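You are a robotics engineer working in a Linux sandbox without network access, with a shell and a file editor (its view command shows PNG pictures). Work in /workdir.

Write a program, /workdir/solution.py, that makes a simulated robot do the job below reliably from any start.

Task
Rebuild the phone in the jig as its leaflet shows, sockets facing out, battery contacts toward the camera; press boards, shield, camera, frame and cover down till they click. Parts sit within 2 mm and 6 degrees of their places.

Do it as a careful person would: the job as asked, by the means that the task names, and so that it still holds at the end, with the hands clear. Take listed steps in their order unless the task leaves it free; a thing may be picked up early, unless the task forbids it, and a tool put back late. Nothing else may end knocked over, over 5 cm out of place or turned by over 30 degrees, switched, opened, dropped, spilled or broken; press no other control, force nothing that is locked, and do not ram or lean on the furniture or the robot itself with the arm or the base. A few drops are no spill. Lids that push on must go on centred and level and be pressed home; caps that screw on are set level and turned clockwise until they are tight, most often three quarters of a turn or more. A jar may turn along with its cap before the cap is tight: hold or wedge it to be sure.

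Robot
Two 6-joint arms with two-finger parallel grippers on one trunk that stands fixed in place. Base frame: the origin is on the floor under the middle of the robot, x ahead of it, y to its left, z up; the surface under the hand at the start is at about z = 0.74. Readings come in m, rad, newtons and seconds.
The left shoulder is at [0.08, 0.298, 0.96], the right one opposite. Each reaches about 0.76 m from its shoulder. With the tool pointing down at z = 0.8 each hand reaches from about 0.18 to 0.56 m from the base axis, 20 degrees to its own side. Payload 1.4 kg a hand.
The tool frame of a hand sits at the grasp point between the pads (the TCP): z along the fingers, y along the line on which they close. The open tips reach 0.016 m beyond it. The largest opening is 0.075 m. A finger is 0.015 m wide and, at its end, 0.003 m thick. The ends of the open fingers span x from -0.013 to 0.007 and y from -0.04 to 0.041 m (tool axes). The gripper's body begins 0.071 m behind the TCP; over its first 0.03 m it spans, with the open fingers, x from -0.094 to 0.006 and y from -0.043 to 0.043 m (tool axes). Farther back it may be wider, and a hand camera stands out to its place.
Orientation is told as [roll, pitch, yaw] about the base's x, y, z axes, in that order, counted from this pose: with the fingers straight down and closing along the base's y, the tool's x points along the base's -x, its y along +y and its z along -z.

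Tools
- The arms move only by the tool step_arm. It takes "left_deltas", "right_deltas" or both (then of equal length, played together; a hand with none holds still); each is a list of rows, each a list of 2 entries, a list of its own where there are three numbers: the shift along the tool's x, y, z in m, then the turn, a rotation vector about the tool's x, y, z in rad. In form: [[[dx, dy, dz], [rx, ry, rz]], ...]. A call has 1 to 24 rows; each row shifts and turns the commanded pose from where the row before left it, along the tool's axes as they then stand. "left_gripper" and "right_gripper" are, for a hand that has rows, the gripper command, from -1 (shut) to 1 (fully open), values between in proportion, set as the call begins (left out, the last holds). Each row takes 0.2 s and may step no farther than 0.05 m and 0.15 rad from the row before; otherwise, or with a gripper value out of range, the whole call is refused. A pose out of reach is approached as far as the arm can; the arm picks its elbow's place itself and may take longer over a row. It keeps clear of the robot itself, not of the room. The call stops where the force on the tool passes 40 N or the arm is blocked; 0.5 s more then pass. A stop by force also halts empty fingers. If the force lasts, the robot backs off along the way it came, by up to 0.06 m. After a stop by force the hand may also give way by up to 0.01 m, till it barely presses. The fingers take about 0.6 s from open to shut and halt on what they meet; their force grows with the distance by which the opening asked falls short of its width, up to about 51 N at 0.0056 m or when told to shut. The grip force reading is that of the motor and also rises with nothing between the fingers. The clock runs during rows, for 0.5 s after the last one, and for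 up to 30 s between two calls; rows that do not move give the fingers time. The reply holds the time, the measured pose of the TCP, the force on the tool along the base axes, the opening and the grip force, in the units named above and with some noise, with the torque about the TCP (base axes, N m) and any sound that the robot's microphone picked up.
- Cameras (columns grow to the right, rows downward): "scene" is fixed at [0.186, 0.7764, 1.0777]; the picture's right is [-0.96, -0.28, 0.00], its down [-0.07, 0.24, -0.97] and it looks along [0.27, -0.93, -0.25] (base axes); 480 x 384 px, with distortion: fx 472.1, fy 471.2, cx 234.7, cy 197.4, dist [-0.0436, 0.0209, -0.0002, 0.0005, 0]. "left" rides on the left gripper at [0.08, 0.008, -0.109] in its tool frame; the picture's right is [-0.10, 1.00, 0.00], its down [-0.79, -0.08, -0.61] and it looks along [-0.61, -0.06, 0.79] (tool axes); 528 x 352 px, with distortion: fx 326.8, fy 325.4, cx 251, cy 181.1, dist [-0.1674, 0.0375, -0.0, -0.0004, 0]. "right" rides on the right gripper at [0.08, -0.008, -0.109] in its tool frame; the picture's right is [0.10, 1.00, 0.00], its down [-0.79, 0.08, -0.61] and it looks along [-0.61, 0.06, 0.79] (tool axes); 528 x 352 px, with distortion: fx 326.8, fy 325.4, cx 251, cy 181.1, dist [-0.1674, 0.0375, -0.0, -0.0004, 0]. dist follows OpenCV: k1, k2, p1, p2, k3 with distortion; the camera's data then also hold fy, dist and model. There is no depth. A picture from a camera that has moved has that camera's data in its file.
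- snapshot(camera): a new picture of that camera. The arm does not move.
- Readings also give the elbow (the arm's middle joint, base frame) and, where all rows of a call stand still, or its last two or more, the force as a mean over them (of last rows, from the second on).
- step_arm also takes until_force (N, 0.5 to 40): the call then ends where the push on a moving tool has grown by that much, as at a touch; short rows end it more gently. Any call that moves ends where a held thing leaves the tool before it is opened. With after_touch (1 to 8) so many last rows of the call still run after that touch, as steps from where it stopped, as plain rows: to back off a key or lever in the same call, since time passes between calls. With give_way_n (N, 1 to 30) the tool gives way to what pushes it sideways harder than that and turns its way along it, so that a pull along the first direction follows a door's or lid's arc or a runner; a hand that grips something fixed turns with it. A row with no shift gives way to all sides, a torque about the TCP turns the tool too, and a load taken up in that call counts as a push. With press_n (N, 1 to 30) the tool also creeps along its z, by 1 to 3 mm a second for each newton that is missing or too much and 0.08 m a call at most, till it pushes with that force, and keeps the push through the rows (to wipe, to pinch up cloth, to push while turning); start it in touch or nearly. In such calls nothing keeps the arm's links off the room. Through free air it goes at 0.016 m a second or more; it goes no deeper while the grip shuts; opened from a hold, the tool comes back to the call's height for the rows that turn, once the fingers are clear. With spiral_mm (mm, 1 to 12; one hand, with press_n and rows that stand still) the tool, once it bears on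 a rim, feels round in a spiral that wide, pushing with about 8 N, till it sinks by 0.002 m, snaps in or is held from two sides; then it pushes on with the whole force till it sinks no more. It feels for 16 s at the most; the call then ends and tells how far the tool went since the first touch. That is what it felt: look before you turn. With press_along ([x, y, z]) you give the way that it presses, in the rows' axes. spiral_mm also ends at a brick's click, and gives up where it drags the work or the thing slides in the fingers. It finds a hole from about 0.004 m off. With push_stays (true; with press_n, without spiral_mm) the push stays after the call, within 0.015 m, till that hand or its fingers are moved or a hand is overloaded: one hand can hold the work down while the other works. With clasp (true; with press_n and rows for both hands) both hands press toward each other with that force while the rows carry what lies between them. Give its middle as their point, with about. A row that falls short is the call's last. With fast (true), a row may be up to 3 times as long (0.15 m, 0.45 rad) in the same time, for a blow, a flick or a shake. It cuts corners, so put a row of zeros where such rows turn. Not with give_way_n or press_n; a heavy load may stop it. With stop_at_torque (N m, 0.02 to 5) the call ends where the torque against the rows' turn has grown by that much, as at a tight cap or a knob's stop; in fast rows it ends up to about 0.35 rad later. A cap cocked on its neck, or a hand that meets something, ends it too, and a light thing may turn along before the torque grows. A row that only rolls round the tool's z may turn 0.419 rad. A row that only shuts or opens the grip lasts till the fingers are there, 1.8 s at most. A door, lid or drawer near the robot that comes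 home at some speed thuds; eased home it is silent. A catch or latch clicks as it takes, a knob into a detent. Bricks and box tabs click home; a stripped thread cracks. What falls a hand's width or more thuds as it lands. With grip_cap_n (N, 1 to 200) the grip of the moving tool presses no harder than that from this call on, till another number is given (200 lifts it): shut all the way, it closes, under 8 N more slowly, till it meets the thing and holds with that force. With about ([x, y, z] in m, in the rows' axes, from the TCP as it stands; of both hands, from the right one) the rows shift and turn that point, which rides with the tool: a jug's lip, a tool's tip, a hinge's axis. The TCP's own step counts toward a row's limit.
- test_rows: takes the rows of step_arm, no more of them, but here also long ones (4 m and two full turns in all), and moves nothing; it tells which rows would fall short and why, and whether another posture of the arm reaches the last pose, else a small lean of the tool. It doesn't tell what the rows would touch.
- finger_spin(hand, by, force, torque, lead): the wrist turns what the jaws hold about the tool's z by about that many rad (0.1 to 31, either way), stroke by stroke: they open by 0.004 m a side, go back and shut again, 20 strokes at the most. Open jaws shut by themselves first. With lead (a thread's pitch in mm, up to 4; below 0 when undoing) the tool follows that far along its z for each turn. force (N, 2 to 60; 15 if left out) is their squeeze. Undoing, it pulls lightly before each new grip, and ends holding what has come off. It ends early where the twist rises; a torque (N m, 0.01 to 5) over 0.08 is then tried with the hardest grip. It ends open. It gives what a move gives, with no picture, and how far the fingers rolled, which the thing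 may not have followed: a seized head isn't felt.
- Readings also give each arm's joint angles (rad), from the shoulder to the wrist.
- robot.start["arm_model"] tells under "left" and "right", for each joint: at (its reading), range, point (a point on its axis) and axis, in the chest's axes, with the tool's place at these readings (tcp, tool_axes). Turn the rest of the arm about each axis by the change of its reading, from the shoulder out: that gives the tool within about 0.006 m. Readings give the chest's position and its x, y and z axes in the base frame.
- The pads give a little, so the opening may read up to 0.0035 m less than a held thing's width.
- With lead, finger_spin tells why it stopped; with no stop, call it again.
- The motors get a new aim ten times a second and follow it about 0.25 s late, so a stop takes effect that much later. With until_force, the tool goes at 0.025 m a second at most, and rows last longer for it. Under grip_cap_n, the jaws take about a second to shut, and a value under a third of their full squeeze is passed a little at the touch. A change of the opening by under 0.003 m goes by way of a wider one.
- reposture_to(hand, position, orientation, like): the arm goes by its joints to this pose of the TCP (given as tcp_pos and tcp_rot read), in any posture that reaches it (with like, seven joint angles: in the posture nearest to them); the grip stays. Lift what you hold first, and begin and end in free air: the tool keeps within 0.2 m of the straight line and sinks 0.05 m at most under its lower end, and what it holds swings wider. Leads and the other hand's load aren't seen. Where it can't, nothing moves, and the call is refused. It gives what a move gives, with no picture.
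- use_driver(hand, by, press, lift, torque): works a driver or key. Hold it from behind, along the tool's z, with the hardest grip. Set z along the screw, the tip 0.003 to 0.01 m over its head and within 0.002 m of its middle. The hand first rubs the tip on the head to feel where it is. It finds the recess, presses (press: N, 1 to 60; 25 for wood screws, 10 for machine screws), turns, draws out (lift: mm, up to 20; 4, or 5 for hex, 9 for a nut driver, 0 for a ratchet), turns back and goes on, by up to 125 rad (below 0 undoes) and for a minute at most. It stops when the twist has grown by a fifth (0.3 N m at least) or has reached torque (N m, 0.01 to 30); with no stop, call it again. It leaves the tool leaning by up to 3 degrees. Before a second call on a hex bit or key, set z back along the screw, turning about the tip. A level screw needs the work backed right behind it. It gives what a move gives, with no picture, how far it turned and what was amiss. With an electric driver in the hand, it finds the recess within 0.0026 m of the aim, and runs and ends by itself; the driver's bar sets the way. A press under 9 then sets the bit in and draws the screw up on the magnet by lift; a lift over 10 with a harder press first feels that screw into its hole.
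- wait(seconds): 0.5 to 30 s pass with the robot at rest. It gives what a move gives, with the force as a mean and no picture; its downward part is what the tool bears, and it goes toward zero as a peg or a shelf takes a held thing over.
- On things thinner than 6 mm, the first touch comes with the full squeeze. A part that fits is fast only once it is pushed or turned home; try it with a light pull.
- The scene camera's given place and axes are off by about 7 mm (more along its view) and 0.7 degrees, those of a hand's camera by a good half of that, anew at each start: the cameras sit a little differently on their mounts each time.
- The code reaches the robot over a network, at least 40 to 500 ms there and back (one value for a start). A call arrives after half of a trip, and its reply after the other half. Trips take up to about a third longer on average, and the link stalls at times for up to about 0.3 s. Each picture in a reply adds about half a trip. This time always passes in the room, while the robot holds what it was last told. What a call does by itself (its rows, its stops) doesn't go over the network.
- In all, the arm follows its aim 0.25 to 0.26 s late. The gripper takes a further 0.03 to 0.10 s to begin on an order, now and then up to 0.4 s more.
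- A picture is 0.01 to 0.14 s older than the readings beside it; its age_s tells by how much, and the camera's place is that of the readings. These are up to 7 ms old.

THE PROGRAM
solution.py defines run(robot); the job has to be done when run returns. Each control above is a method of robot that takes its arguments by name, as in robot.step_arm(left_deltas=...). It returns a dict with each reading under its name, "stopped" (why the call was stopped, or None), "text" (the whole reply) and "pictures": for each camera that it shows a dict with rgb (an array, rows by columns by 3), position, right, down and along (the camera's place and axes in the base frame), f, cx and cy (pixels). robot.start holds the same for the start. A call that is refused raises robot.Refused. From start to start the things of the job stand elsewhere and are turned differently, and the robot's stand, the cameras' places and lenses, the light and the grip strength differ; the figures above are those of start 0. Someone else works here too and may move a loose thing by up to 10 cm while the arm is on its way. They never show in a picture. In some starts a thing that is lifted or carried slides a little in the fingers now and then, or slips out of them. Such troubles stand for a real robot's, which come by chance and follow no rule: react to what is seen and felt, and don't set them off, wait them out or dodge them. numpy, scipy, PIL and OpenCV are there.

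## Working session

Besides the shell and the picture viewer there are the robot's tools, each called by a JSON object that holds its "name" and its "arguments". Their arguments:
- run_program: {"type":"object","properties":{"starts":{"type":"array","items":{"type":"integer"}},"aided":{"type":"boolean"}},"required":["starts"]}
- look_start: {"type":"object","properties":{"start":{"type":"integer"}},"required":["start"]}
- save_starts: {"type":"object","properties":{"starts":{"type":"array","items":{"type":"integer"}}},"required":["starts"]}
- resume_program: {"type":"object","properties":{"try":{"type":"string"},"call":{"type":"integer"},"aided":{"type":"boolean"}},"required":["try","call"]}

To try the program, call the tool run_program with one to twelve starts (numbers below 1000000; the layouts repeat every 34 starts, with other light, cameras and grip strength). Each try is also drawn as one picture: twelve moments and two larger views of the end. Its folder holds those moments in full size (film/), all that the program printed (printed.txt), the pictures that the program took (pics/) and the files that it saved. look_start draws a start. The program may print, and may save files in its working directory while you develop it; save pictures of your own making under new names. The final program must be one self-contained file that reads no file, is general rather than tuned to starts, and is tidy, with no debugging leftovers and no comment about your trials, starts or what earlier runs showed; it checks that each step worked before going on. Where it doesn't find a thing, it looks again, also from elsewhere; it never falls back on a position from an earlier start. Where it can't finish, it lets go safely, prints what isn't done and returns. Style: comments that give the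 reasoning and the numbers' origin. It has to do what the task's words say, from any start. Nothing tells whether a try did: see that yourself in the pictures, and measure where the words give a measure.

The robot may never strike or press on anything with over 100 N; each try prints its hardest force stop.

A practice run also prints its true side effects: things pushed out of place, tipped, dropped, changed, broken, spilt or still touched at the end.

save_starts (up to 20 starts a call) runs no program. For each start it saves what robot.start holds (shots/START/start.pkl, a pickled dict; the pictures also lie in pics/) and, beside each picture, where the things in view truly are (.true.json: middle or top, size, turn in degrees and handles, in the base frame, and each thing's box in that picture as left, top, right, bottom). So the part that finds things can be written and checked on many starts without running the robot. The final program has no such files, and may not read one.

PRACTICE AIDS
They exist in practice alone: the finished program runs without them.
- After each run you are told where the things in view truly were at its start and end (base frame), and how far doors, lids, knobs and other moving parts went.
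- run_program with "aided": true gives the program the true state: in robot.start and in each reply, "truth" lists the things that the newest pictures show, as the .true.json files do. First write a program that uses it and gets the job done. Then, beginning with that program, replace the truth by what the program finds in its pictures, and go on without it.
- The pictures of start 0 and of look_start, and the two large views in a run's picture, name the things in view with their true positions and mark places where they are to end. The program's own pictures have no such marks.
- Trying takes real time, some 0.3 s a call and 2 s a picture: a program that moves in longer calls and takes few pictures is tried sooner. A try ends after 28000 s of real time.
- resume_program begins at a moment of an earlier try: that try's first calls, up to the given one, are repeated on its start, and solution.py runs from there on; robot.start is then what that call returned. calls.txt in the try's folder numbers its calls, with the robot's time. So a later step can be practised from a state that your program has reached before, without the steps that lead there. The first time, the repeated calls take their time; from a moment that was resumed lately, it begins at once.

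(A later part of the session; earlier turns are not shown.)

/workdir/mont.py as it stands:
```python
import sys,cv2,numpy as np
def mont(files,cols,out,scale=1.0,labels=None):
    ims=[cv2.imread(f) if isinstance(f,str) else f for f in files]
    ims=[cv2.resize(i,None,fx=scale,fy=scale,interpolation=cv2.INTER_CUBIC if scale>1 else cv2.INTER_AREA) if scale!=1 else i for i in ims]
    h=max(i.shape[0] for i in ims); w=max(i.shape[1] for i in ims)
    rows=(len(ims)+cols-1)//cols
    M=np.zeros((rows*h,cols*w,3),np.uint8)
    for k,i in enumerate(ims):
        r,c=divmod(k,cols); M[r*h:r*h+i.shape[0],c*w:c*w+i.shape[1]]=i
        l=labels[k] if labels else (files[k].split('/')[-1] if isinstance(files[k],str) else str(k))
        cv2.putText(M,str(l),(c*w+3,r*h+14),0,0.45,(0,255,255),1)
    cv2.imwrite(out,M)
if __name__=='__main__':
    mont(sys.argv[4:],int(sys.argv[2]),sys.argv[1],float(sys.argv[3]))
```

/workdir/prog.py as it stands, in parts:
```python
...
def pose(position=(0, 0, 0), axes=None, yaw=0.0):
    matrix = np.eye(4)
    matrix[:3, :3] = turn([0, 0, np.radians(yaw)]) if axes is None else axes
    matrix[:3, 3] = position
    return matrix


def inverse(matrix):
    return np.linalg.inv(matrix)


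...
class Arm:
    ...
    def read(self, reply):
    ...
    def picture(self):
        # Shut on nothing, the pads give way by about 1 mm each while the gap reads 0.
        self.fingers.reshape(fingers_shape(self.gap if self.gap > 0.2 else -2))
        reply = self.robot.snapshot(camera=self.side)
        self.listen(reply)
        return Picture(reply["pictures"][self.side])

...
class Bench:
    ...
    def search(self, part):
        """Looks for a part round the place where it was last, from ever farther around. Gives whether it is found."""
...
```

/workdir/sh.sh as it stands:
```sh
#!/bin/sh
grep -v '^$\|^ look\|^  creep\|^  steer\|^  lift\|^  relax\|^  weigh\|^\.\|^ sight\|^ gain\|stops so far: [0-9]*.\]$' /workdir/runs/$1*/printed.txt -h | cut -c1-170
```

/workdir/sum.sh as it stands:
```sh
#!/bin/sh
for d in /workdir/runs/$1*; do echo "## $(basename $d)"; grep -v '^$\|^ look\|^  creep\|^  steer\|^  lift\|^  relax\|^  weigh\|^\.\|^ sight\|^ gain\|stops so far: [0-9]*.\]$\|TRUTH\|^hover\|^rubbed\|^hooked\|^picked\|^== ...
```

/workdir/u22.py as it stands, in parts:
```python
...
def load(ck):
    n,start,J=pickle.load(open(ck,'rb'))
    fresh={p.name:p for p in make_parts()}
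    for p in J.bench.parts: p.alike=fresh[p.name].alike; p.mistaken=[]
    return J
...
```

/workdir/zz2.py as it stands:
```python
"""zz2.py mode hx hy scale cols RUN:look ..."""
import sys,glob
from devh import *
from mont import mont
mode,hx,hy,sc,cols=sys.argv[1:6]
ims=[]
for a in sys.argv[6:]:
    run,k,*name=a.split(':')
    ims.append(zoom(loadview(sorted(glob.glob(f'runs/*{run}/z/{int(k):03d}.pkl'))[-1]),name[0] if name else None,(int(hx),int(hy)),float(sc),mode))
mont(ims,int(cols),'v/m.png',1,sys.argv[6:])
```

```bash
cd /workdir; ./sum.sh 073; grep -h "INSPECT.*frame.*False" -A1 runs/073*/printed.txt | cut -c1-130; ./sh.sh 073_start3/ | head -40
```

```text
## 073_start0
pick[6] camera l25 snap[49] OK:camera; pick[58] frame l35 NUDGE[137] snap[153] OK:frame; POPPED 0 missing [] END calls 162 real 312 
## 073_start1
pick[6] camera r35 snap[74] OK:camera; pick[84] frame r25 NUDGE[147] snap[163] OK:frame; POPPED 0 missing [] END calls 172 real 297 
## 073_start28
pick[6] camera r35 snap[58] OK:camera; pick[67] frame r20 NUDGE[136] snap[155] OK:frame; POPPED 0 missing [] END calls 163 real 343 
## 073_start3
pick[6] camera r50 the camera is not where it was RECOVER[14] 19.3 SEARCH[18] FOUND[25] [529.4 101.  746.4   0.2  -0.7 -96.5] pick[25] camera r50 the camera is not where it was RECOVER[33] 19.3 SEARCH[37] FOUND[53] [511.7  60.6 757.2   0.4  -1.9 -93. ] pick[53] camera r40 the camera is not where it was RECOVER[56] 20.0 SEARCH[56] Traceback (most recent call last):   File "/workdir/devh.py", line 163, in main     if m: J.install(m[0])           ~~~~~~~~~^^^^^^   File "/workdir/devh.py", line 106, in g     r=f(self,*a,**k)   File "/workdir/prog.py", line 1860, in install     if not (self.bench.search(part) or self.bench.search(part)):             ~~~~~~~~~~~~~~~~~^^^^^^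   File "/workdir/devh.py", line 106, in g     r=f(self,*a,**k)   File "/workdir/devh.py", line 105, in g     if before: before(self,*a,**k)                ~~~~~~^^^^^^^^^^^^^   File "/workdir/devh.py", line 139, in cnt2     if cnt2.n>MAXSEARCH: raise RuntimeError('too many searches')                          ^^^^^^^^^^^^^^^^^^^^^^^^^^^^^^^^^^^^^^^ RuntimeError: too many searches POPPED 0 missing ['camera', 'frame'] END calls 56 real 338 
## 073_start30
pick[3] camera l35 snap[53] OK:camera; pick[62] frame l25 NUDGE[111] snap[124] OK:frame; POPPED 0 missing [] END calls 132 real 242 
## 073_start34
pick[6] camera l30 snap[45] OK:camera; pick[54] frame r35 NUDGE[116] snap[141] OK:frame; POPPED 0 missing [] END calls 149 real 279 
## 073_start35
pick[6] camera r35 snap[69] OK:camera; pick[78] frame r25 NUDGE[147] snap[158] OK:frame; POPPED 0 missing [] END calls 167 real 295 
## 073_start38
pick[6] camera r40 snap[92] OK:camera; pick[102] frame r25 NUDGE[152] snap[164] OK:frame; POPPED 0 missing [] END calls 173 real 334 
## 073_start42
pick[6] camera r35 snap[59] OK:camera; pick[68] frame r20 NUDGE[143] snap[156] OK:frame; POPPED 0 missing [] END calls 165 real 311 
## 073_start5
pick[3] camera l45 snap[52] OK:camera; pick[62] frame r40 NUDGE[153] snap[170] OK:frame; POPPED 0 missing [] END calls 179 real 320 
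## 073_start55
pick[6] camera l50 snap[48] OK:camera; pick[57] frame l45 NUDGE[119] snap[138] OK:frame; POPPED 0 missing [] END calls 146 real 342 
## 073_start7
pick[6] camera l35 snap[47] OK:camera; pick[55] frame r25 NUDGE[115] snap[140] OK:frame; POPPED 0 missing [] END calls 149 real 298 
INSPECT[137] frame [ 0.2  0.1  0.8 -0.2  0.5 -0.1] sd [0.2 0.2 0.1 0.1 0.2 0.2] False 0
   TRUTH[137] frame xy [-0.1 -0.9] yaw 0.0 tilt 0 [0.767, 0.775] chassis [0.523, 0.048, 0.767] -90.0
--
INSPECT[147] frame [ 0.1 -0.1  0.8  0.2 -0.   0.3] sd [0.2 0.2 0.1 0.1 0.2 0.2] False 0
   TRUTH[147] frame xy [-0.1 -0.9] yaw 0.0 tilt 0 [0.767, 0.775] chassis [0.523, -0.002, 0.767] -90.0
--
INSPECT[136] frame [-0.  -0.3  1.  -0.1 -0.  -0.1] sd [0.2 0.2 0.1 0.1 0.2 0.2] False 0
   TRUTH[136] frame xy [-0.1 -0.9] yaw 0.0 tilt 0 [0.767, 0.775] chassis [0.523, -0.102, 0.767] -90.0
--
INSPECT[111] frame [ 0.1  0.1  0.6 -0.2 -0.2 -0.3] sd [0.2 0.2 0.1 0.1 0.2 0.2] False 0
   TRUTH[111] frame xy [-0.1 -0.9] yaw 0.0 tilt 0 [0.767, 0.775] chassis [0.573, 0.098, 0.767] -90.0
--
INSPECT[116] frame [ 0.1 -0.2  0.9 -0.   0.2  0.3] sd [0.2 0.2 0.1 0.1 0.1 0.2] False 0
   TRUTH[116] frame xy [-0.1 -0.9] yaw 0.0 tilt 0 [0.767, 0.775] chassis [0.523, 0.048, 0.767] -90.0
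--
INSPECT[147] frame [ 0.1 -0.1  0.9 -0.  -0.2  0.2] sd [0.2 0.2 0.1 0.1 0.2 0.2] False 0
   TRUTH[147] frame xy [ 0.9 -0.9] yaw 0.0 tilt 0 [0.767, 0.775] chassis [0.523, -0.002, 0.767] -90.0
--
INSPECT[152] frame [ 0.2 -0.2  0.8 -0.2  0.3 -0. ] sd [0.2 0.2 0.1 0.1 0.1 0.2] False 0
   TRUTH[152] frame xy [-0.1 -0.9] yaw 0.0 tilt 0 [0.767, 0.775] chassis [0.573, -0.052, 0.767] -90.0
--
INSPECT[143] frame [-0.1 -0.1  0.8 -0.3  0.1 -0.2] sd [0.2 0.2 0.1 0.1 0.2 0.2] False 0
   TRUTH[143] frame xy [-0.1 -0.9] yaw 0.0 tilt 0 [0.767, 0.775] chassis [0.523, -0.052, 0.767] -90.0
--
INSPECT[153] frame [ 0.2 -0.5  1.1 -0.1  0.   0.4] sd [0.2 0.2 0.1 0.1 0.1 0.2] False 0
   TRUTH[153] frame xy [-0.1 -0.9] yaw 1.0 tilt 0 [0.767, 0.775] chassis [0.573, 0.048, 0.767] -90.0
--
INSPECT[119] frame [-0.1 -0.4  1.1  0.2 -0.3 -0.3] sd [0.2 0.2 0.1 0.1 0.1 0.2] False 0
   TRUTH[119] frame xy [-0.1 -0.9] yaw 0.0 tilt 0 [0.767, 0.775] chassis [0.623, 0.048, 0.767] -90.0
--
INSPECT[115] frame [ 0.2 -0.   0.8 -0.2  0.3  0.3] sd [0.2 0.2 0.1 0.1 0.2 0.2] False 0
   TRUTH[115] frame xy [ 0.9 -0.9] yaw 0.0 tilt 0 [0.767, 0.775] chassis [0.523, -0.002, 0.767] -90.0grep: /workdir/runs/073_start3/*/printed.txt: No such file or directory
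```

```bash
cd /workdir; grep -v '^$\|^  weigh' runs/073_start3/printed.txt | head -44 | cut -c1-220; ls runs/073_start3/z | tr '\n' ' '
```

```text
 sight[3] left jig True (array([580., -42., 764.]), -88.1)
 sight[3] left white board True (array([542.,  99., 740.]), -100.1)
 sight[3] left grey board False 
 sight[6] right grey board True (array([ 494., -265.,  740.]), -61.0)
===== camera
.ck 6 t=21.0 real=44
pick[6] camera right 0 50
 sight[8] right white board True (array([542.,  99., 740.]), -100.1)
 look[10] r 0.2s q0.70 d [ 3.4  0.3  5.8  0.5 -0.5 -0. ] whi0.77 log0.54 shi0.78 buz0.74 cam0.67 ear0.85 fin0.75
 gain came 0.85
  creep[12] (-1.1 -0.5 9.5) (0.4 -0.6 1.5) rot [0.  0.2 0.1]
 look[13] r 1.1s q0.53 d [-0.9 -5.7 -6.3 -0.9  0.7 -0.4] whi0.54 log0.28 shi0.38 buz0.76 cam0.10 ear0.71 por0.47 spe0.73 fin0.73
 gain came -0.48
 look[14] r 0.7s q0.54 d [ 0.  -0.3 -0.3 -0.   0.  -0. ] whi0.54 log0.43 shi0.38 buz0.75 cam0.10 ear0.72 por0.49 spe0.70 fin0.74
 gain came -0.48
the camera is not where it was
RECOVER[14] 19.3
   TRUTH[14] camera xy [-138.   -95.1] yaw 168.0 tilt 113 [0.745, 0.759] chassis [0.573, -0.052, 0.767] -90.0
  lift[18] F2.1 (1.5 0.5 1.2|-1.6) (1.4 0.1 2.1|-2.8) (3.4 1.5 8.0|0.2) (3.8 1.6 29.0|-0.6)
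SEARCH[18]
 look[21] l 0.2s q0.77 d [-0.4  4.4 -1.8  0.4 -0.3 -0. ] whi0.73 log0.73 shi0.48 buz0.76 ear0.83 por0.79 spe0.92 fin0.78
 gain came -0.18
 gain came -0.18
 gain came -0.18
 gain came -0.18
 gain came -0.18
 gain came 0.11
 gain came 0.10
 gain came -0.21
 look[23] l 0.2s q0.74 d [-0.1 -0.2 -1.1 -0.2  0.2 -0.2] whi0.72 log0.63 shi0.60 buz0.79 ear0.92 por0.72 spe0.96 fin0.72
 gain came -0.14
 gain came -0.14
 gain came -0.14
 gain came -0.14
 gain came -0.14
 gain came -0.14
 gain came -0.14
 gain came -0.14
 gain came -0.14
 gain came -0.14
 gain came -0.14
 gain came -0.14
 gain came -0.14
 gain came -0.14
010.pkl 013.pkl 014.pkl 021.pkl 023.pkl 025.pkl 028.pkl 032.pkl 033.pkl 040.pkl 042.pkl 044.pkl 046.pkl 048.pkl 053.pkl 055.pkl 056.pkl 
```

```bash
cd /workdir; python3 zz2.py pd 200 150 1.6 1 073_start3:10:camera 073_start3:13:camera 073_start3:21:camera; grep -n "def best_view" -B2 -A32 src/c_vision.py
```

```text
284-
285-
286:def best_view(picture, camera, pivot, camera_spread, traced, others=(), good=0.6, restarts=6):
287-    """Edges are sought within 22 px only, so where the first fit is poor it is begun anew elsewhere."""
288-    best = View(picture, camera, pivot, camera_spread, traced, others)
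289-    random = np.random.default_rng(0)
290-    for _ in range(restarts):
291-        if best.support(*traced) > good:
292-            break
293-        guess = 1.3 * random.standard_normal(best.unknowns.shape)
294-        best = max(best, View(picture, camera, pivot, camera_spread, traced, others, guess), key=lambda view: view.merit)
295-    return best
296-
297-
298-class Plan:
299-    """A picture redrawn as if from above, for a level plane; in it a thing of unknown place and turn can be sought."""
300-
301-    def __init__(self, picture, camera, hiding, limits, height, cell):
302-        self.camera, self.height, self.cell = camera, height, cell
303-        self.corner = np.array([limits[0], limits[2]], float)
304-        x, y = np.meshgrid(np.arange(limits[0], limits[1], cell), np.arange(limits[2], limits[3], cell))
305-        points = apply(inverse(camera), np.stack([x, y, np.full(x.shape, height)], -1))
306-        uv = picture.project(points)
307-        self.seen = picture.inside(uv) & (points[..., 2] > 30) & (cast(uv / picture.f, hiding)[2] < 0)
308-        self.seen = cv2.erode(self.seen.astype(np.uint8), np.ones((3, 3))) > 0
309-        self.rgb = cv2.GaussianBlur(picture.sample(uv), (0, 0), 0.7)
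310-        self.rgb[~self.seen] = np.median(self.rgb[self.seen], axis=0) if self.seen.any() else 0
311-
312-    def paint(self, solids, at, slant, radius, ground):
313-        """The solids as this plan would show them round its middle cell, painted from the lowest up."""
314-        size = 2 * radius + 1
315-        canvas = np.tile(np.float32(ground), (2 * size, 2 * size, 1))
316-        for solid in sorted(solids, key=lambda solid: solid.level):
317-            corners = apply(at, solid.corners)
318-            flat = (corners[:, :2] + (corners[:, 2:] - self.height) * slant) / self.cell + radius + 0.25Traceback (most recent call last):
  File "/workdir/zz2.py", line 9, in <module>
    ims.append(zoom(loadview(sorted(glob.glob(f'runs/*{run}/z/{int(k):03d}.pkl'))[-1]),name[0] if name else None,(int(hx),int(hy)),float(sc),mode))
               ~~~~^^^^^^^^^^^^^^^^^^^^^^^^^^^^^^^^^^^^^^^^^^^^^^^^^^^^^^^^^^^^^^^^^^^^^^^^^^^^^^^^^^^^^^^^^^^^^^^^^^^^^^^^^^^^^^^^^^^^^^^^^^^^^^^
  File "/workdir/devh.py", line 36, in zoom
    elif isinstance(centre,str): centre=[at for t,at in view.placed if t.name.startswith(centre)][0][:3,3]
                                        ~~~~~~~~~~~~~~~~~~~~~~~~~~~~~~~~~~~~~~~~~~~~~~~~~~~~~~~~~^^^
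IndexError: list index out of range
```

View /workdir/v/m.png

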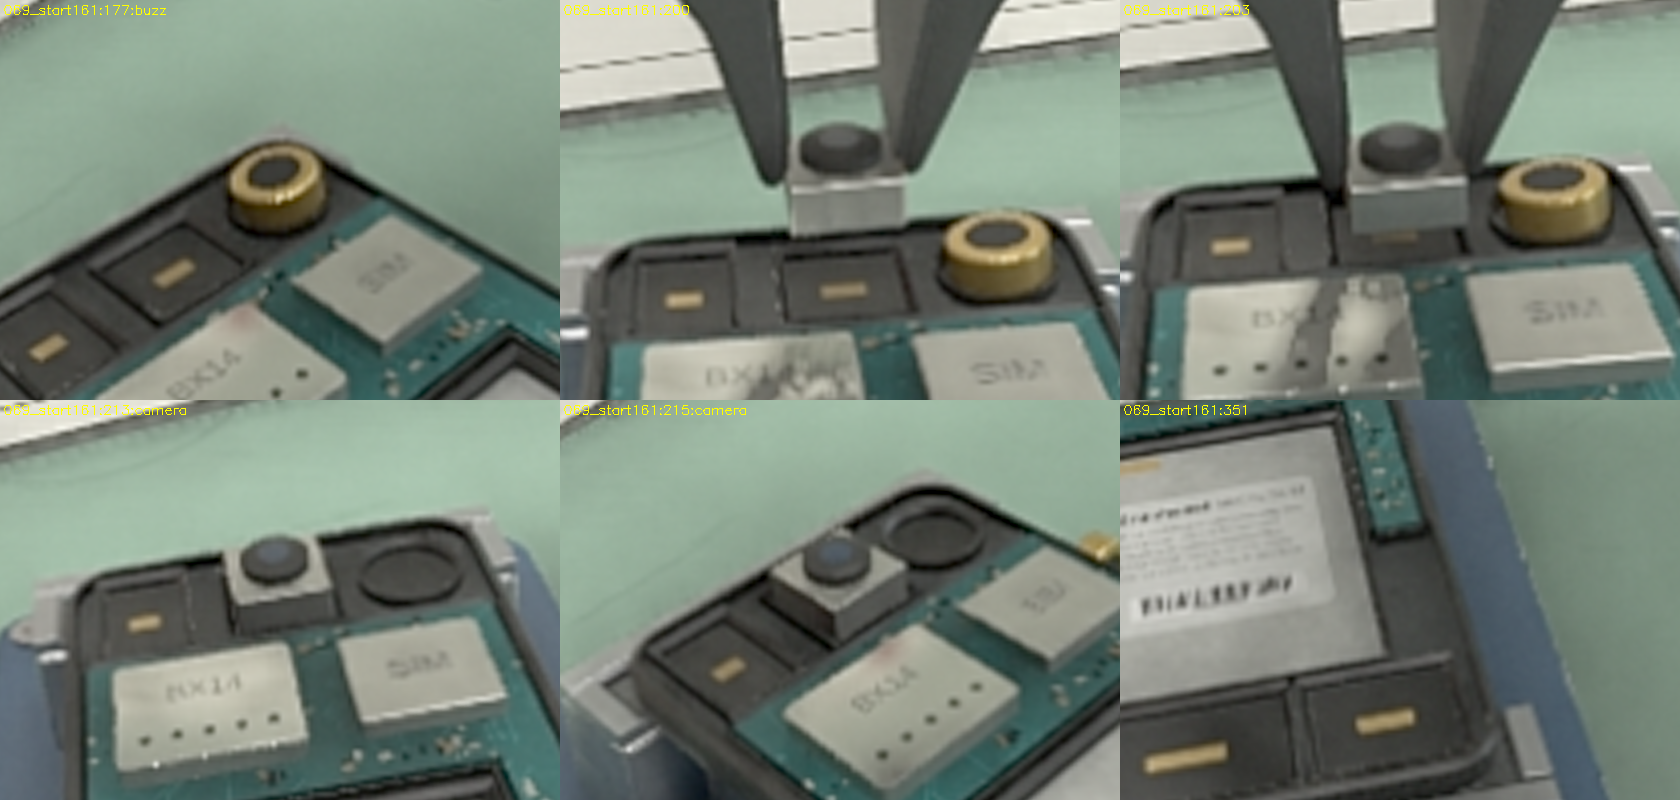

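```bash
cd /workdir; python3 zz2.py pd 230 150 1.9 1 073_start3:10:camera 073_start3:13:camera
```

```text
(no output)
```

View /workdir/v/m.png

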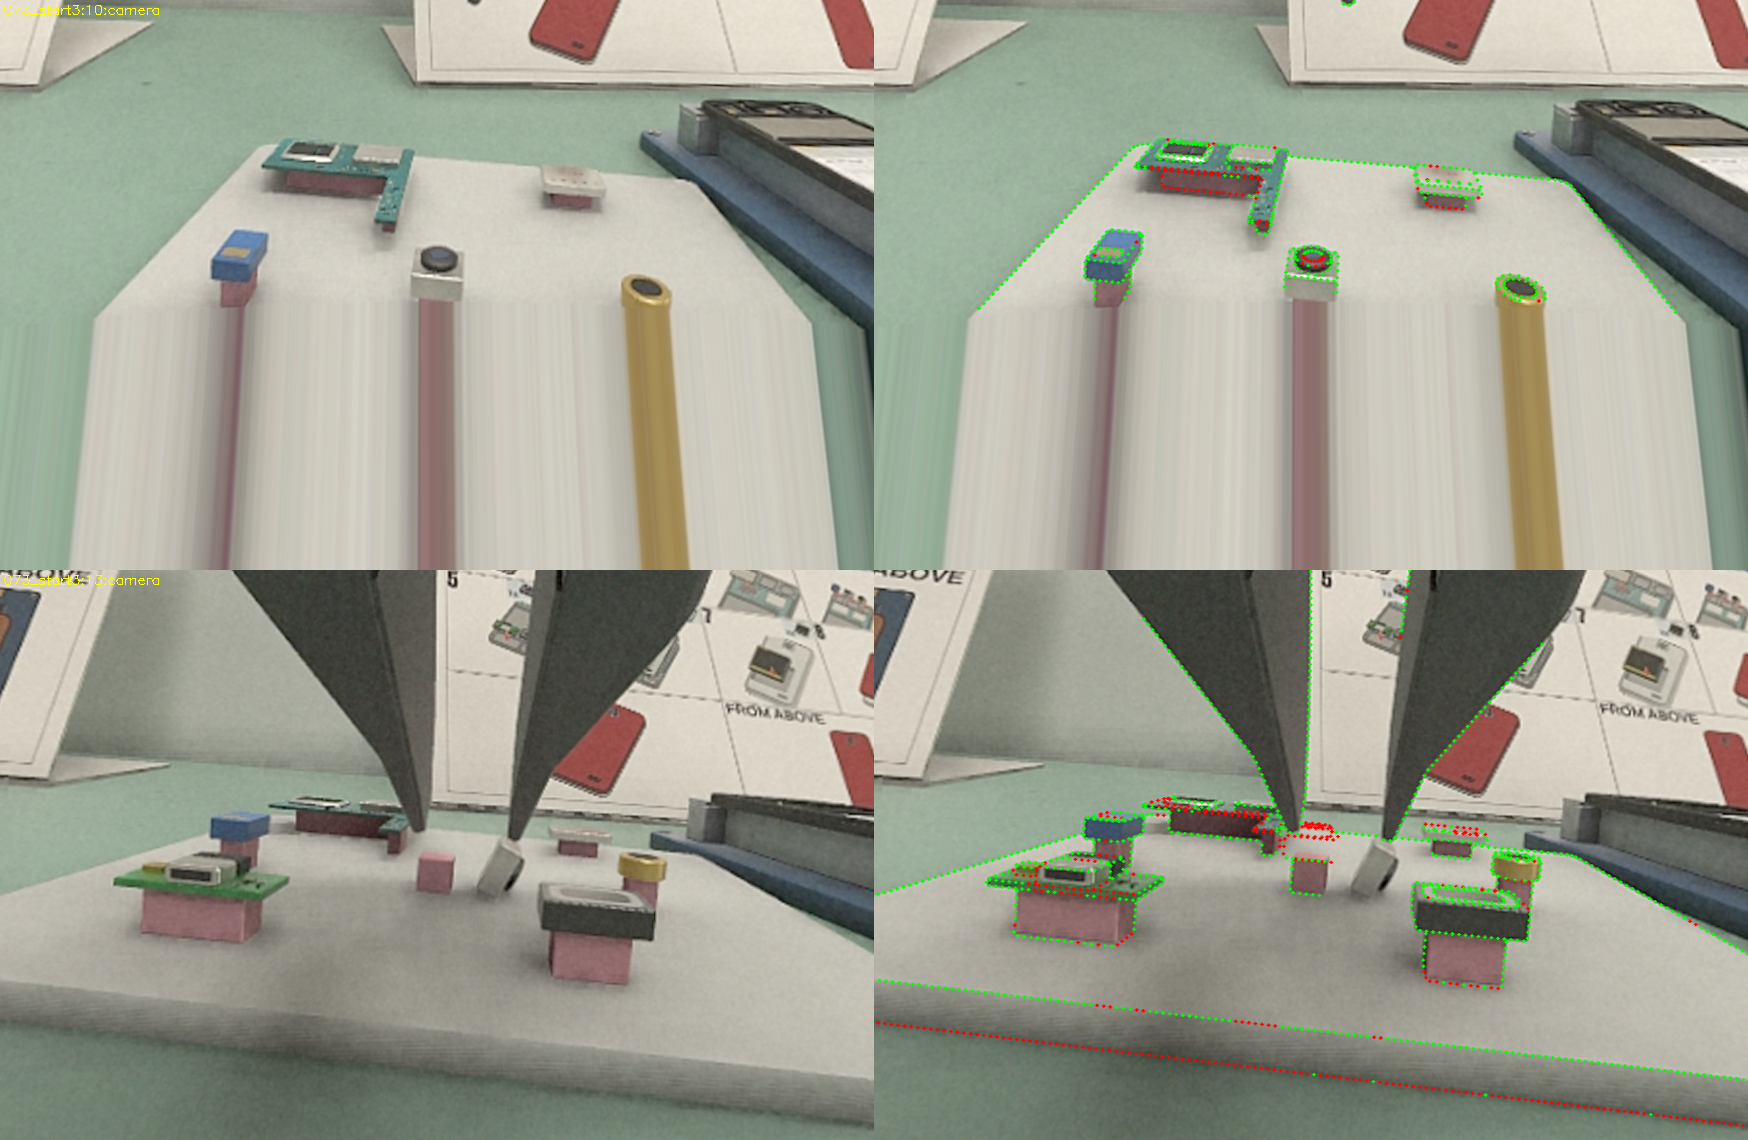

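```bash
cd /workdir; sed -n 1,284p src/c_vision.py
```

```text
# ---------------------------------------------------------------------------------------------
# Seeing. The readings are off by more than the parts may be, so every pose that matters comes
# from laying the shapes' edges over those of a picture.

class Picture:
    """A picture, addressed in the pixels of an ideal pinhole camera centred on its axis."""

    def __init__(self, data):
        self.rgb = np.asarray(data["rgb"], np.float32)
        self.f = data["f"]
        self.scale = np.array([data["f"], data.get("fy", data["f"])])
        self.centre = np.array([data["cx"], data["cy"]])
        self.dist = data.get("dist", np.zeros(5))
        axes = np.array([data["right"], data["down"], data["along"]]).T
        self.pose = pose(1000 * np.array(data["position"]), Rotation.from_matrix(axes).as_matrix())

    def halved(self):
        small = copy.copy(self)
        small.rgb, small.f, small.scale, small.centre = cv2.pyrDown(self.rgb), self.f / 2, self.scale / 2, self.centre / 2
        return small

    def project(self, points):
        return self.f * points[..., :2] / np.maximum(points[..., 2:], 1.0)

    def pixels(self, uv):
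        k1, k2, p1, p2, k3 = self.dist
        x, y = uv[..., 0] / self.f, uv[..., 1] / self.f
        r2 = np.minimum(x * x + y * y, 2.0)         # the lens's polynomial folds back far outside the picture
        radial = 1 + r2 * (k1 + r2 * (k2 + r2 * k3))
        bent = np.stack([x * radial + 2 * p1 * x * y + p2 * (r2 + 2 * x * x),
                         y * radial + 2 * p2 * x * y + p1 * (r2 + 2 * y * y)], -1)
        return bent * self.scale + self.centre

    def inside(self, uv, margin=2):
        xy = self.pixels(uv)
        return ((xy >= margin) & (xy <= np.array(self.rgb.shape[1::-1]) - 1 - margin)).all(-1)

    def sample(self, uv):
        xy = self.pixels(uv).astype(np.float32)
        return cv2.remap(self.rgb, xy, None, cv2.INTER_CUBIC, borderMode=cv2.BORDER_REPLICATE)


def cast(rays, placed):
    """Depth, colour and owner of what each ray (x / z, y / z) meets first, of (thing, pose in the camera)."""
    shape = rays.shape[:-1]
    u, v = np.ascontiguousarray(rays.reshape(-1, 2).T)
    rays = np.array([u, v, np.ones(len(u))])
    depth, owner = np.full(len(u), 1e6), np.full(len(u), -1)
    colour = np.tile(np.r_[MAT_COLOUR, 0.0], (len(u), 1))
    for index, (thing, at) in enumerate(placed):
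        for solid in thing.solids:
            corners = apply(at, solid.corners)
            box = corners[:, :2] / np.maximum(corners[:, 2:], 1.0)
            low, high = box.min(0), box.max(0)
            near = np.flatnonzero((u >= low[0]) & (u <= high[0]) & (v >= low[1]) & (v <= high[1]))
            normals = solid.planes[:, :3] @ at[:3, :3].T
            outside = solid.planes[:, 3] - normals @ at[:3, 3]
            front = outside > 0
            if not len(near) or not front.any():
                continue
            # In terms of 1 / depth, a ray enters at the least value of the faces turned to the camera.
            nearness = (normals / -outside[:, None]) @ rays[:, near]
            face, enter = nearness[front].argmin(0), nearness[front].min(0)
            hit = (enter > nearness[~front].max(0)) & (enter * depth[near] > 1)
            depth[near[hit]], owner[near[hit]] = 1 / enter[hit], index
            upward = solid.planes[front, 2][face[hit]] > 0.4
            colour[near[hit]] = np.where(upward[:, None], solid.top, solid.side)
    return depth.reshape(shape), colour.reshape(shape + (4,)), owner.reshape(shape)


class Edges:
    """Points on the visible edges of the first few placed things, and where the picture has each."""

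    SPACING = 3.5       # px between the points of an edge
    STEP = 0.5          # px between the samples of a profile across it
    HALF = 6            # samples to either side that make up a profile; the lens blurs by about 1 px

    def __init__(self, picture, placed, count, reach):
        rows = np.vstack([self.strew(picture, *placed[index], index) for index in range(count)])
        rows = rows[picture.inside(picture.project(rows[:, :3]), 4)]
        uv, normal = picture.project(rows[:, :3]), rows[:, [4, 3]] * [1, -1]
        depth, colour, _ = cast(self.across(uv, normal, np.array([-0.05, 0.05])) / picture.f, placed)
        seen = (depth.min(1) > rows[:, 2] - 0.3) & (np.abs(colour[:, 0] - colour[:, 1]).max(1) > 12)
        self.points, self.uv, self.normal = rows[seen, :3], uv[seen], normal[seen]
        self.weight, self.owner = rows[seen, 5], rows[seen, 6].astype(int)
        self.place = self.worth = np.zeros((0, 3))
        if seen.any():
            self.find(picture, placed, reach, colour[seen, :, 3].max(1) > 0)

    def strew(self, picture, thing, at, index):
        """Rows of: point in the camera, direction in the picture, weight, index."""
        ends = apply(at, thing.edges)
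        ends = ends[ends[:, :, 2].min(1) > 10]
        line = np.diff(picture.project(ends), axis=1)[:, 0]
        length = np.linalg.norm(line, axis=1)
        count = np.where(length < 0.8, 0, np.maximum(1, np.round(length / self.SPACING))).astype(int)
        which = np.repeat(np.arange(len(ends)), count)
        share = (np.arange(len(which)) - np.repeat(np.cumsum(count) - count, count) + 0.5) / count[which]
        start, end = ends[which, 0], ends[which, 1]
        along = share * start[:, 2] / (share * start[:, 2] + (1 - share) * end[:, 2])
        return np.c_[start + along[:, None] * (end - start), line[which] / length[which, None],
                     np.minimum(1, length[which] / count[which] / self.SPACING), np.full(len(which), index)]

    @staticmethod
    def across(uv, normal, offsets):
        return uv[:, None] + offsets[:, None] * normal[:, None]

    def find(self, picture, placed, reach, shiny):
        """Sets the three best places of each point along its normal (px), and their worth (0 to 1)."""
        step, half, extra = self.STEP, self.HALF, round(reach / self.STEP)
        offsets = np.arange(-half, half + 1) * step
        window = np.exp(-0.5 * (offsets / 2.0) ** 2)

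        # The change of colour to be expected across the edge, neighbouring edges included.
        near = self.across(self.uv, self.normal, (np.arange(-half - 1, half + 1) + 0.5) * step)
        expected = np.diff(cast(near / picture.f, placed)[1][..., :3], axis=1)
        expected = gaussian_filter1d(expected, 0.9 / step, axis=1, mode="constant")
        size = np.sqrt((expected ** 2).sum(2) @ window)[:, None] + 1e-3

        # The change found in the picture, averaged along the edge against the grain.
        far = self.across(self.uv, self.normal, (np.arange(-half - extra - 1, half + extra + 1) + 0.5) * step)
        along = (self.normal[:, ::-1] * [-1, 1])[:, None]
        found = sum(picture.sample(far + side * along) for side in (-1.2, 0, 1.2)) / 3
        found = gaussian_filter1d(np.diff(found, axis=1), 0.5 / step, axis=1)
        found = np.lib.stride_tricks.sliding_window_view(found, len(window), axis=1)
        response = np.einsum("nsck,nkc->ns", found, window[:, None] * expected) / size
        energy = np.sqrt(np.einsum("nsck,nsck,k->ns", found, found, window))
        gain = response / size

        # A shiny face may mirror anything, so a plain step of any colour counts as its edge too.
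        bump = np.exp(-0.5 * (offsets / 0.9) ** 2)
        plain = np.linalg.norm(found[shiny] @ (bump * window / np.sqrt(window @ bump ** 2)), axis=2)
        odd = plain.max(1) > 1.4 * response[shiny].max(1)
        odd_rows = np.flatnonzero(shiny)[odd]
        response[odd_rows], gain[shiny] = plain[odd], 1
        self.weight[odd_rows] *= 0.5

        # A peak is worth more the more alike the profiles are, in form and, within what light does, in size.
        before, middle, after = response[:, :-2], response[:, 1:-1], response[:, 2:]
        likeness, gain = middle / (energy[:, 1:-1] + 1), gain[:, 1:-1]
        worth = (np.clip((likeness - 0.45) / 0.35, 0, 1) * np.clip((gain - 0.15) / 0.35, 0, 1)
                 * np.clip(4 / np.maximum(gain, 1e-3) - 0.5, 0.3, 1) * np.clip(middle / 10, 0, 1))
        worth *= (middle > before) & (middle >= after)
        place = step * (np.arange(1 - extra, extra) + 0.5 * (after - before) / np.maximum(2 * middle - after - before, 1e-6))
        best = np.argsort(-worth, axis=1)[:, :3]
        self.worth = np.take_along_axis(worth, best, 1) * self.weight[:, None]
        self.place = np.where(self.worth > 0, np.take_along_axis(place, best, 1), 0)

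    def slopes(self, picture, frame):
        """How far each point moves along its normal (px) for a twist of that frame."""
        depth = self.points[:, 2:]
        pull = picture.f * np.c_[self.normal / depth, -(self.normal * self.points[:, :2]).sum(1, keepdims=True) / depth ** 2]
        pull = pull @ frame[:3, :3]
        return np.c_[pull, np.cross(apply(inverse(frame), self.points), pull)]


def agreement(place, worth, shift, scale):
    """For points shifted so: the weight and the place of the peak that suits each best."""
    weights = worth / (1 + ((place - shift[:, None]) / scale) ** 2) ** 2
    best = weights.argmax(1), np.arange(len(place))
    return weights[best[::-1]], place[best[::-1]]


def refine(slopes, place, worth, centre, start, scales):
    """A robust fit of unknowns that are expected at centre, give or take 1. Gives them, their score, their precision."""
    unknowns = start
    for scale in scales:
        weights, places = agreement(place, worth, slopes @ unknowns, scale)
        weighted = slopes.T * (weights / scale ** 2)
        precision = weighted @ slopes + np.eye(len(start))
        unknowns = np.linalg.solve(precision, weighted @ places + centre)
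    score = agreement(place, worth, slopes @ unknowns, 1.5 * scales[-1])[0].sum() - 0.5 * np.sum((unknowns - centre) ** 2)
    return unknowns, score, precision


def explore(slopes, place, worth, centre):
    """The same where wrong edges may lie nearer than the right ones: refines the best of many random guesses."""
    guesses = centre + np.random.default_rng(0).standard_normal((1200, len(centre))) * np.linspace(0.3, 1.5, 1200)[:, None]
    some = slice(None, None, 1 + len(place) // 250)
    misses = place[some] - (guesses @ slopes[some].T)[..., None]
    scores = (worth[some] / (1 + misses ** 2 / 6) ** 2).max(2).sum(1) - 0.5 * ((guesses - centre) ** 2).sum(1)
    starts = [np.zeros(len(centre)), *guesses[np.argsort(-scores)[:10]]]
    return max((refine(slopes, place, worth, centre, start, (3, 2.2, 1.6, 1.2, 1, 0.8)) for start in starts), key=lambda fit: fit[1])[0]


class View:
    """The poses of a camera and of the traced things that explain a picture best. Other things only hide these."""

    def __init__(self, picture, camera, pivot, camera_spread, traced, others=(), guess=None):
        self.picture, self.traced, self.others = picture, list(traced), list(others)
        self.first_camera, self.pivot, self.trusted = camera, pose(pivot), False
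        self.first_poses = [thing.pose for thing in traced]
        # Six unknowns for the camera (about the pivot) and for each thing, in units of their spreads.
        self.roots = [root(camera_spread)] + [root(thing.spread) for thing in traced]
        self.unknowns = np.zeros((len(self.roots), 6)) if guess is None else guess
        self.update()
        for level, reach in ((picture.halved(), 11), (picture, 7), (picture, 3), (picture, 2.5)):
            self.fit(level, reach)

    def update(self):
        twists = [from_twist(factor @ unknowns) for factor, unknowns in zip(self.roots, self.unknowns)]
        self.camera = self.pivot @ twists[0] @ inverse(self.pivot) @ self.first_camera
        self.poses = [first @ twist for first, twist in zip(self.first_poses, twists[1:])]
        room = inverse(self.camera)
        poses = self.poses + [thing.pose for thing in self.others]
        self.placed = [(thing, at if thing.carried else room @ at) for thing, at in zip(self.traced + self.others, poses)]

    def fit(self, picture, reach):
        edges = Edges(picture, self.placed, len(self.traced), reach)
        standing = ~np.array([thing.carried for thing in self.traced])[edges.owner]
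        blocks = [-edges.slopes(picture, inverse(self.camera) @ self.pivot) * standing[:, None]]
        blocks += [edges.slopes(picture, at) * (edges.owner == index)[:, None]
                   for index, (_, at) in enumerate(self.placed[:len(self.traced)])]
        blocks = [block_slopes @ factor for block_slopes, factor in zip(blocks, self.roots)]

        # Whatever may be more than 1 px off is first sought by itself, the camera before the things.
        steps, shift = np.zeros_like(self.unknowns), np.zeros(len(edges.place))
        for index, slopes in enumerate(blocks if reach > 3 else []):
            rows = slopes.any(1)
            if rows.any() and np.sqrt((slopes[rows] ** 2).sum(1).mean()) > 1:
                steps[index] = explore(slopes[rows], edges.place[rows] - shift[rows, None], edges.worth[rows], -self.unknowns[index])
                shift += slopes @ steps[index]
        slopes = np.hstack(blocks)
        steps, _, precision = refine(slopes, edges.place, edges.worth, -self.unknowns.ravel(), steps.ravel(),
                                              (1.5, 1.2, 1, 0.8, 0.7, 0.7))
        self.unknowns = self.unknowns + steps.reshape(-1, 6)
        factors = block_diag(*self.roots)
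        self.covariance = factors @ np.linalg.solve(precision, factors.T)
        self.found = np.bincount(edges.owner, agreement(edges.place, edges.worth, slopes @ steps, 1.0)[0], len(self.traced))
        self.sought = np.bincount(edges.owner, edges.weight, len(self.traced))
        # A third of the edges finds a peak by chance, so a fit gains nothing by bringing more of them into view.
        self.merits = np.r_[0, self.found - 0.3 * self.sought] - 0.5 * np.sum(self.unknowns ** 2, axis=1)
        self.merit = self.merits.sum()
        self.update()

    def support(self, *things):
        """The share of those things' edges that the picture bears out."""
        which = [self.traced.index(thing) for thing in things]
        return self.found[which].sum() / (self.sought[which].sum() + 1)

    def gain(self, thing):
        """How much better a drawing of it all correlates with the picture for having that thing in it.

        An empty pocket may bear out a part's edges, but not its colours. A part in the phone gains
        0.04 to 0.6, one that is missing 0.02 at most. Silver before the white board gains nothing.
        """
        picture = self.picture
        uv = picture.project(apply(self.placed[self.traced.index(thing)][1], thing.corners))
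        size = np.ptp(uv, axis=0).max()
        step, margin = max(0.7, size / 50), 4 + 0.15 * size
        grid = np.stack(np.meshgrid(*(np.arange(low - margin, high + margin, step) for low, high in zip(uv.min(0), uv.max(0)))), -1)
        inside = picture.inside(grid)
        if not inside.any():
            return 0

        def shades(rgb):
            rgb = np.sqrt(np.maximum(rgb[inside], 0))
            rgb = (rgb - rgb.mean(0)).ravel()
            return rgb / (np.linalg.norm(rgb) + 1e-3)

        def drawing(placed):
            return shades(cv2.GaussianBlur(cast(grid / picture.f, placed)[1], (0, 0), 1.1 / step)[..., :3])

        return (drawing(self.placed) - drawing([pair for pair in self.placed if pair[0] is not thing])) @ shades(picture.sample(grid))

    def spread_of(self, thing=None):
        first = 0 if thing is None else 6 * self.traced.index(thing) + 6
        return self.covariance[first:first + 6, first:first + 6]

    def pose_of(self, thing):
        return self.poses[self.traced.index(thing)]

    def merit_of(self, thing):
        return self.merits[1 + self.traced.index(thing)]

    def anew(self, thing, guess, guess_spread, restarts=0):
        """Fits one thing from another guess, with all else staying as it is here."""
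        twins = [copy.copy(each) for each in self.traced]
        for twin, at in zip(twins, self.poses):
            twin.pose = at
        twin = twins.pop(self.traced.index(thing))
        twin.pose, twin.spread = guess, guess_spread
        return best_view(self.picture, self.camera, self.pivot[:3, 3], spread(0, 0), [twin], twins, 0.5, restarts)
```

```bash
cd /workdir; cat > u30.py <<'E'
from devh import *
import glob
out=[]
for d in sorted(glob.glob('runs/073*')+glob.glob('runs/069*')):
    ck=sorted(glob.glob(d+'/ck_*.pkl'))[0]; n,start,J=pickle.load(open(ck,'rb'))
    for f in sorted(glob.glob(d+'/z/*.pkl')):
        v=pickle.load(open(f,'rb'))
        e=min(((v.picture.pose@inverse(a.mount))[:3,3]-v.pivot[:3,3] for a in J.bench.arms),key=np.linalg.norm)
        out.append((np.linalg.norm(e),f,e))
a=np.array([o[0] for o in out]); print(len(a),np.percentile(a,[50,90,99,99.9]))
for o in sorted(out,key=lambda o:-o[0])[:25]: print(o[1],o[2].round(1))
E
python3 u30.py; sed -n 6,14p runs/073_start3/calls.txt
```

```text
2147 [1.33 2.06 3.03 5.46]
runs/069_start145/z/030.pkl [ 2.7 -3.1  5.8]
runs/069_start145/z/038.pkl [-2.2  2.5 -4.4]
runs/073_start5/z/087.pkl [ 3.9 -2.   3.3]
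runs/069_start161/z/266.pkl [ 1.2 -3.3  4.1]
runs/069_start142/z/743.pkl [3.1 0.4 4.3]
runs/069_start161/z/839.pkl [-2.9 -2.9  0.7]
runs/069_start140/z/057.pkl [-0.4  2.5 -3.2]
runs/069_start157/z/315.pkl [ 0.4  1.9 -3.6]
runs/069_start142/z/538.pkl [ 0.8 -2.9 -1.7]
runs/069_start161/z/614.pkl [-2.6 -0.8 -2.1]
runs/069_start140/z/230.pkl [ 1.7 -2.8  0.8]
runs/069_start140/z/599.pkl [ 2.3 -2.2  0.9]
runs/073_start0/z/062.pkl [ 2.8  1.7 -0.6]
runs/069_start161/z/081.pkl [-1.1 -3.1  0.3]
runs/069_start147/z/279.pkl [ 0.4 -3.  -1.2]
runs/069_start147/z/252.pkl [ 1.1 -3.  -0.1]
runs/069_start140/z/349.pkl [-2.   2.4  0.5]
runs/069_start140/z/506.pkl [ 0.9 -3.  -0.7]
runs/069_start161/z/687.pkl [-1.8 -2.5  0.8]
runs/069_start149/z/196.pkl [-2.1  2.3  0.3]
runs/069_start149/z/231.pkl [ 1.5 -2.7  0.1]
runs/073_start7/z/075.pkl [ 0.1 -2.1 -2.2]
runs/073_start3/z/010.pkl [0.1 0.9 2.9]
runs/069_start145/z/352.pkl [-1.7  1.9  1.5]
runs/069_start147/z/472.pkl [-0.  -1.  -2.7]
6 21.1 s snapshot
7 27.6 s step_arm
8 27.7 s snapshot
9 33.6 s step_arm
10 33.7 s snapshot
11 36.0 s step_arm
12 37.1 s step_arm
13 37.2 s snapshot
14 38.4 s snapshot
```

```bash
cd /workdir; cat > u30.py <<'E'
from devh import *
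import glob,re
out=[]
for d in sorted(glob.glob('runs/073*')+glob.glob('runs/069*')):
    ck=sorted(glob.glob(d+'/ck_*.pkl'))[0]; n,start,J=pickle.load(open(ck,'rb'))
    T=open(d+'/printed.txt').read()
    for f in sorted(glob.glob(d+'/z/*.pkl')):
        v=pickle.load(open(f,'rb'))
        a=min(J.bench.arms,key=lambda a:np.linalg.norm((v.picture.pose@inverse(a.mount))[:3,3]-v.pivot[:3,3]))
        e=(v.picture.pose@inverse(a.mount))[:3,3]-v.pivot[:3,3]
        r=v.pivot[:2,3]-a.linkage.points[0][:2]; L=np.linalg.norm(r); r/=L
        e=np.array([e[:2]@r,max(0,abs(e[0]*r[1]-e[1]*r[0])-L*0.00275),e[2]])
        k=int(f[-7:-4]); m=re.search(r' look\[%d\].*? d (\[.*?\])'%k,T)
        out.append((np.linalg.norm(e),f,e,round(v.pivot[2,3]),m.group(1) if m else ''))
a=np.array([o[0] for o in out]); print(len(a),np.percentile(a,[50,75,90,95,99,99.9]),[(t,int((a>t).sum())) for t in (0.3,0.4,0.5,0.7,1,2)])
for o in sorted(out,key=lambda o:-o[0])[:30]: print(o[1][5:],o[2].round(1),o[3],o[4])
E
python3 u30.py
```

```text
2147 [0.59 0.88 1.22 1.56 2.47 4.83] [(0.3, 1786), (0.4, 1540), (0.5, 1297), (0.7, 843), (1, 386), (2, 50)]
069_start145/z/030.pkl [1.3 2.4 5.8] 822 [ 5.3 -3.2 -2.9 -0.5  0.   0.8]
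069_start142/z/743.pkl [2.6 0.2 4.3] 840 [-0.5  2.   3.8  0.2 -0.1 -0. ]
069_start145/z/038.pkl [-1.1  1.8 -4.4] 817 [ 0.4  1.6  2.7  0.1  0.1 -0.4]
069_start161/z/266.pkl [-0.9  1.6  4.1] 824 [-1.9 -1.3  4.2 -0.  -0.   0.1]
073_start5/z/087.pkl [2.  2.3 3.3] 847 [ 3.  -1.   2.8 -0.  -0.3 -0.1]
069_start157/z/315.pkl [ 1.3  0.  -3.6] 839 [-1.1  1.  -2.9  0.1  0.  -0. ]
069_start140/z/057.pkl [-1.8  0.2 -3.2] 819 [ 0.3  1.  -3.6  0.1  0.1  0.2]
073_start0/z/062.pkl [ 3.2  0.  -0.6] 815 [ 2.4  0.8 -2.   0.4 -0.1 -0.3]
069_start161/z/614.pkl [-2.1  0.4 -2.1] 827 [-4.4  1.2 -2.2  0.2  0.5  0. ]
069_start145/z/352.pkl [-2.5  0.   1.5] 841 [-0.2  3.2  2.   0.  -0.1  0.4]
073_start3/z/010.pkl [-0.2  0.   2.9] 832 [ 3.4  0.3  5.8  0.5 -0.5 -0. ]
069_start140/z/154.pkl [-2.9  0.  -0.1] 816 [-2.2  1.  -1.4 -0.  -0.1  0.2]
069_start140/z/485.pkl [-2.6  0.   1. ] 829 [-0.8  2.4  1.1  0.   0.   0.2]
069_start142/z/538.pkl [ 2.2  0.8 -1.7] 842 [-0.8 -2.4 -4.2 -0.6  0.6 -0.1]
069_start147/z/472.pkl [-0.5  0.  -2.7] 798 [-0.4  0.5 -1.8  0.   0.1  0. ]
073_start0/z/058.pkl [ 2.5  0.  -1. ] 816 [ 1.7  3.5 -1.9  0.4 -0.   0.3]
069_start137/z/454.pkl [-0.2  0.  -2.6] 798 [ 0.2  0.2 -0.4  0.1  0.   0. ]
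069_start139/z/029.pkl [-2.5  0.  -0.7] 834 [ 1.2  2.1 -1.9  0.4  0.2 -0.2]
069_start161/z/839.pkl [0.1 2.4 0.7] 837 [-1.  -1.3  0.3  0.1 -0.1 -0.3]
069_start141/z/531.pkl [-2.5  0.  -0.4] 837 [-0.5 -1.7  0.   0.  -0.1 -0. ]
069_start141/z/022.pkl [-2.4  0.  -0.7] 830 [-0.3  1.6 -0.1  0.4  0.4 -0.5]
069_start145/z/643.pkl [-0.8  0.   2.3] 852 [-0.6  1.   0.3  0.3 -0.2  0. ]
073_start7/z/075.pkl [-1.1  0.3 -2.2] 850 [-1.4  0.3 -2.8 -0.3  0.9  0.2]
069_start139/z/321.pkl [-2.4  0.  -0.7] 799 [ 2.5 -1.7  0.1 -0.1 -0.1 -0.2]
069_start139/z/381.pkl [-2.4  0.  -0.6] 794 [-0.2  0.2  0.7 -0.   0.  -0. ]
069_start136/z/598.pkl [ 2.1  0.  -1.2] 806 [ 0.7 -0.6  1.3 -0.  -0.2 -0.1]
069_start136/z/609.pkl [ 2.1  0.  -1.2] 800 [-0.1 -0.  -1.   0.  -0.   0.1]
069_start136/z/592.pkl [ 2.2  0.  -1. ] 828 [ 1.   0.4 -1.8 -0.   0.2 -0.3]
069_start139/z/084.pkl [-2.2  0.  -1. ] 765 [ 0.  -0.  -0.1  0.  -0.  -0.1]
069_start142/z/172.pkl [-2.3  0.   0.6] 829 [-0.6 -0.7  0.7  0.1  0.  -0. ]
```

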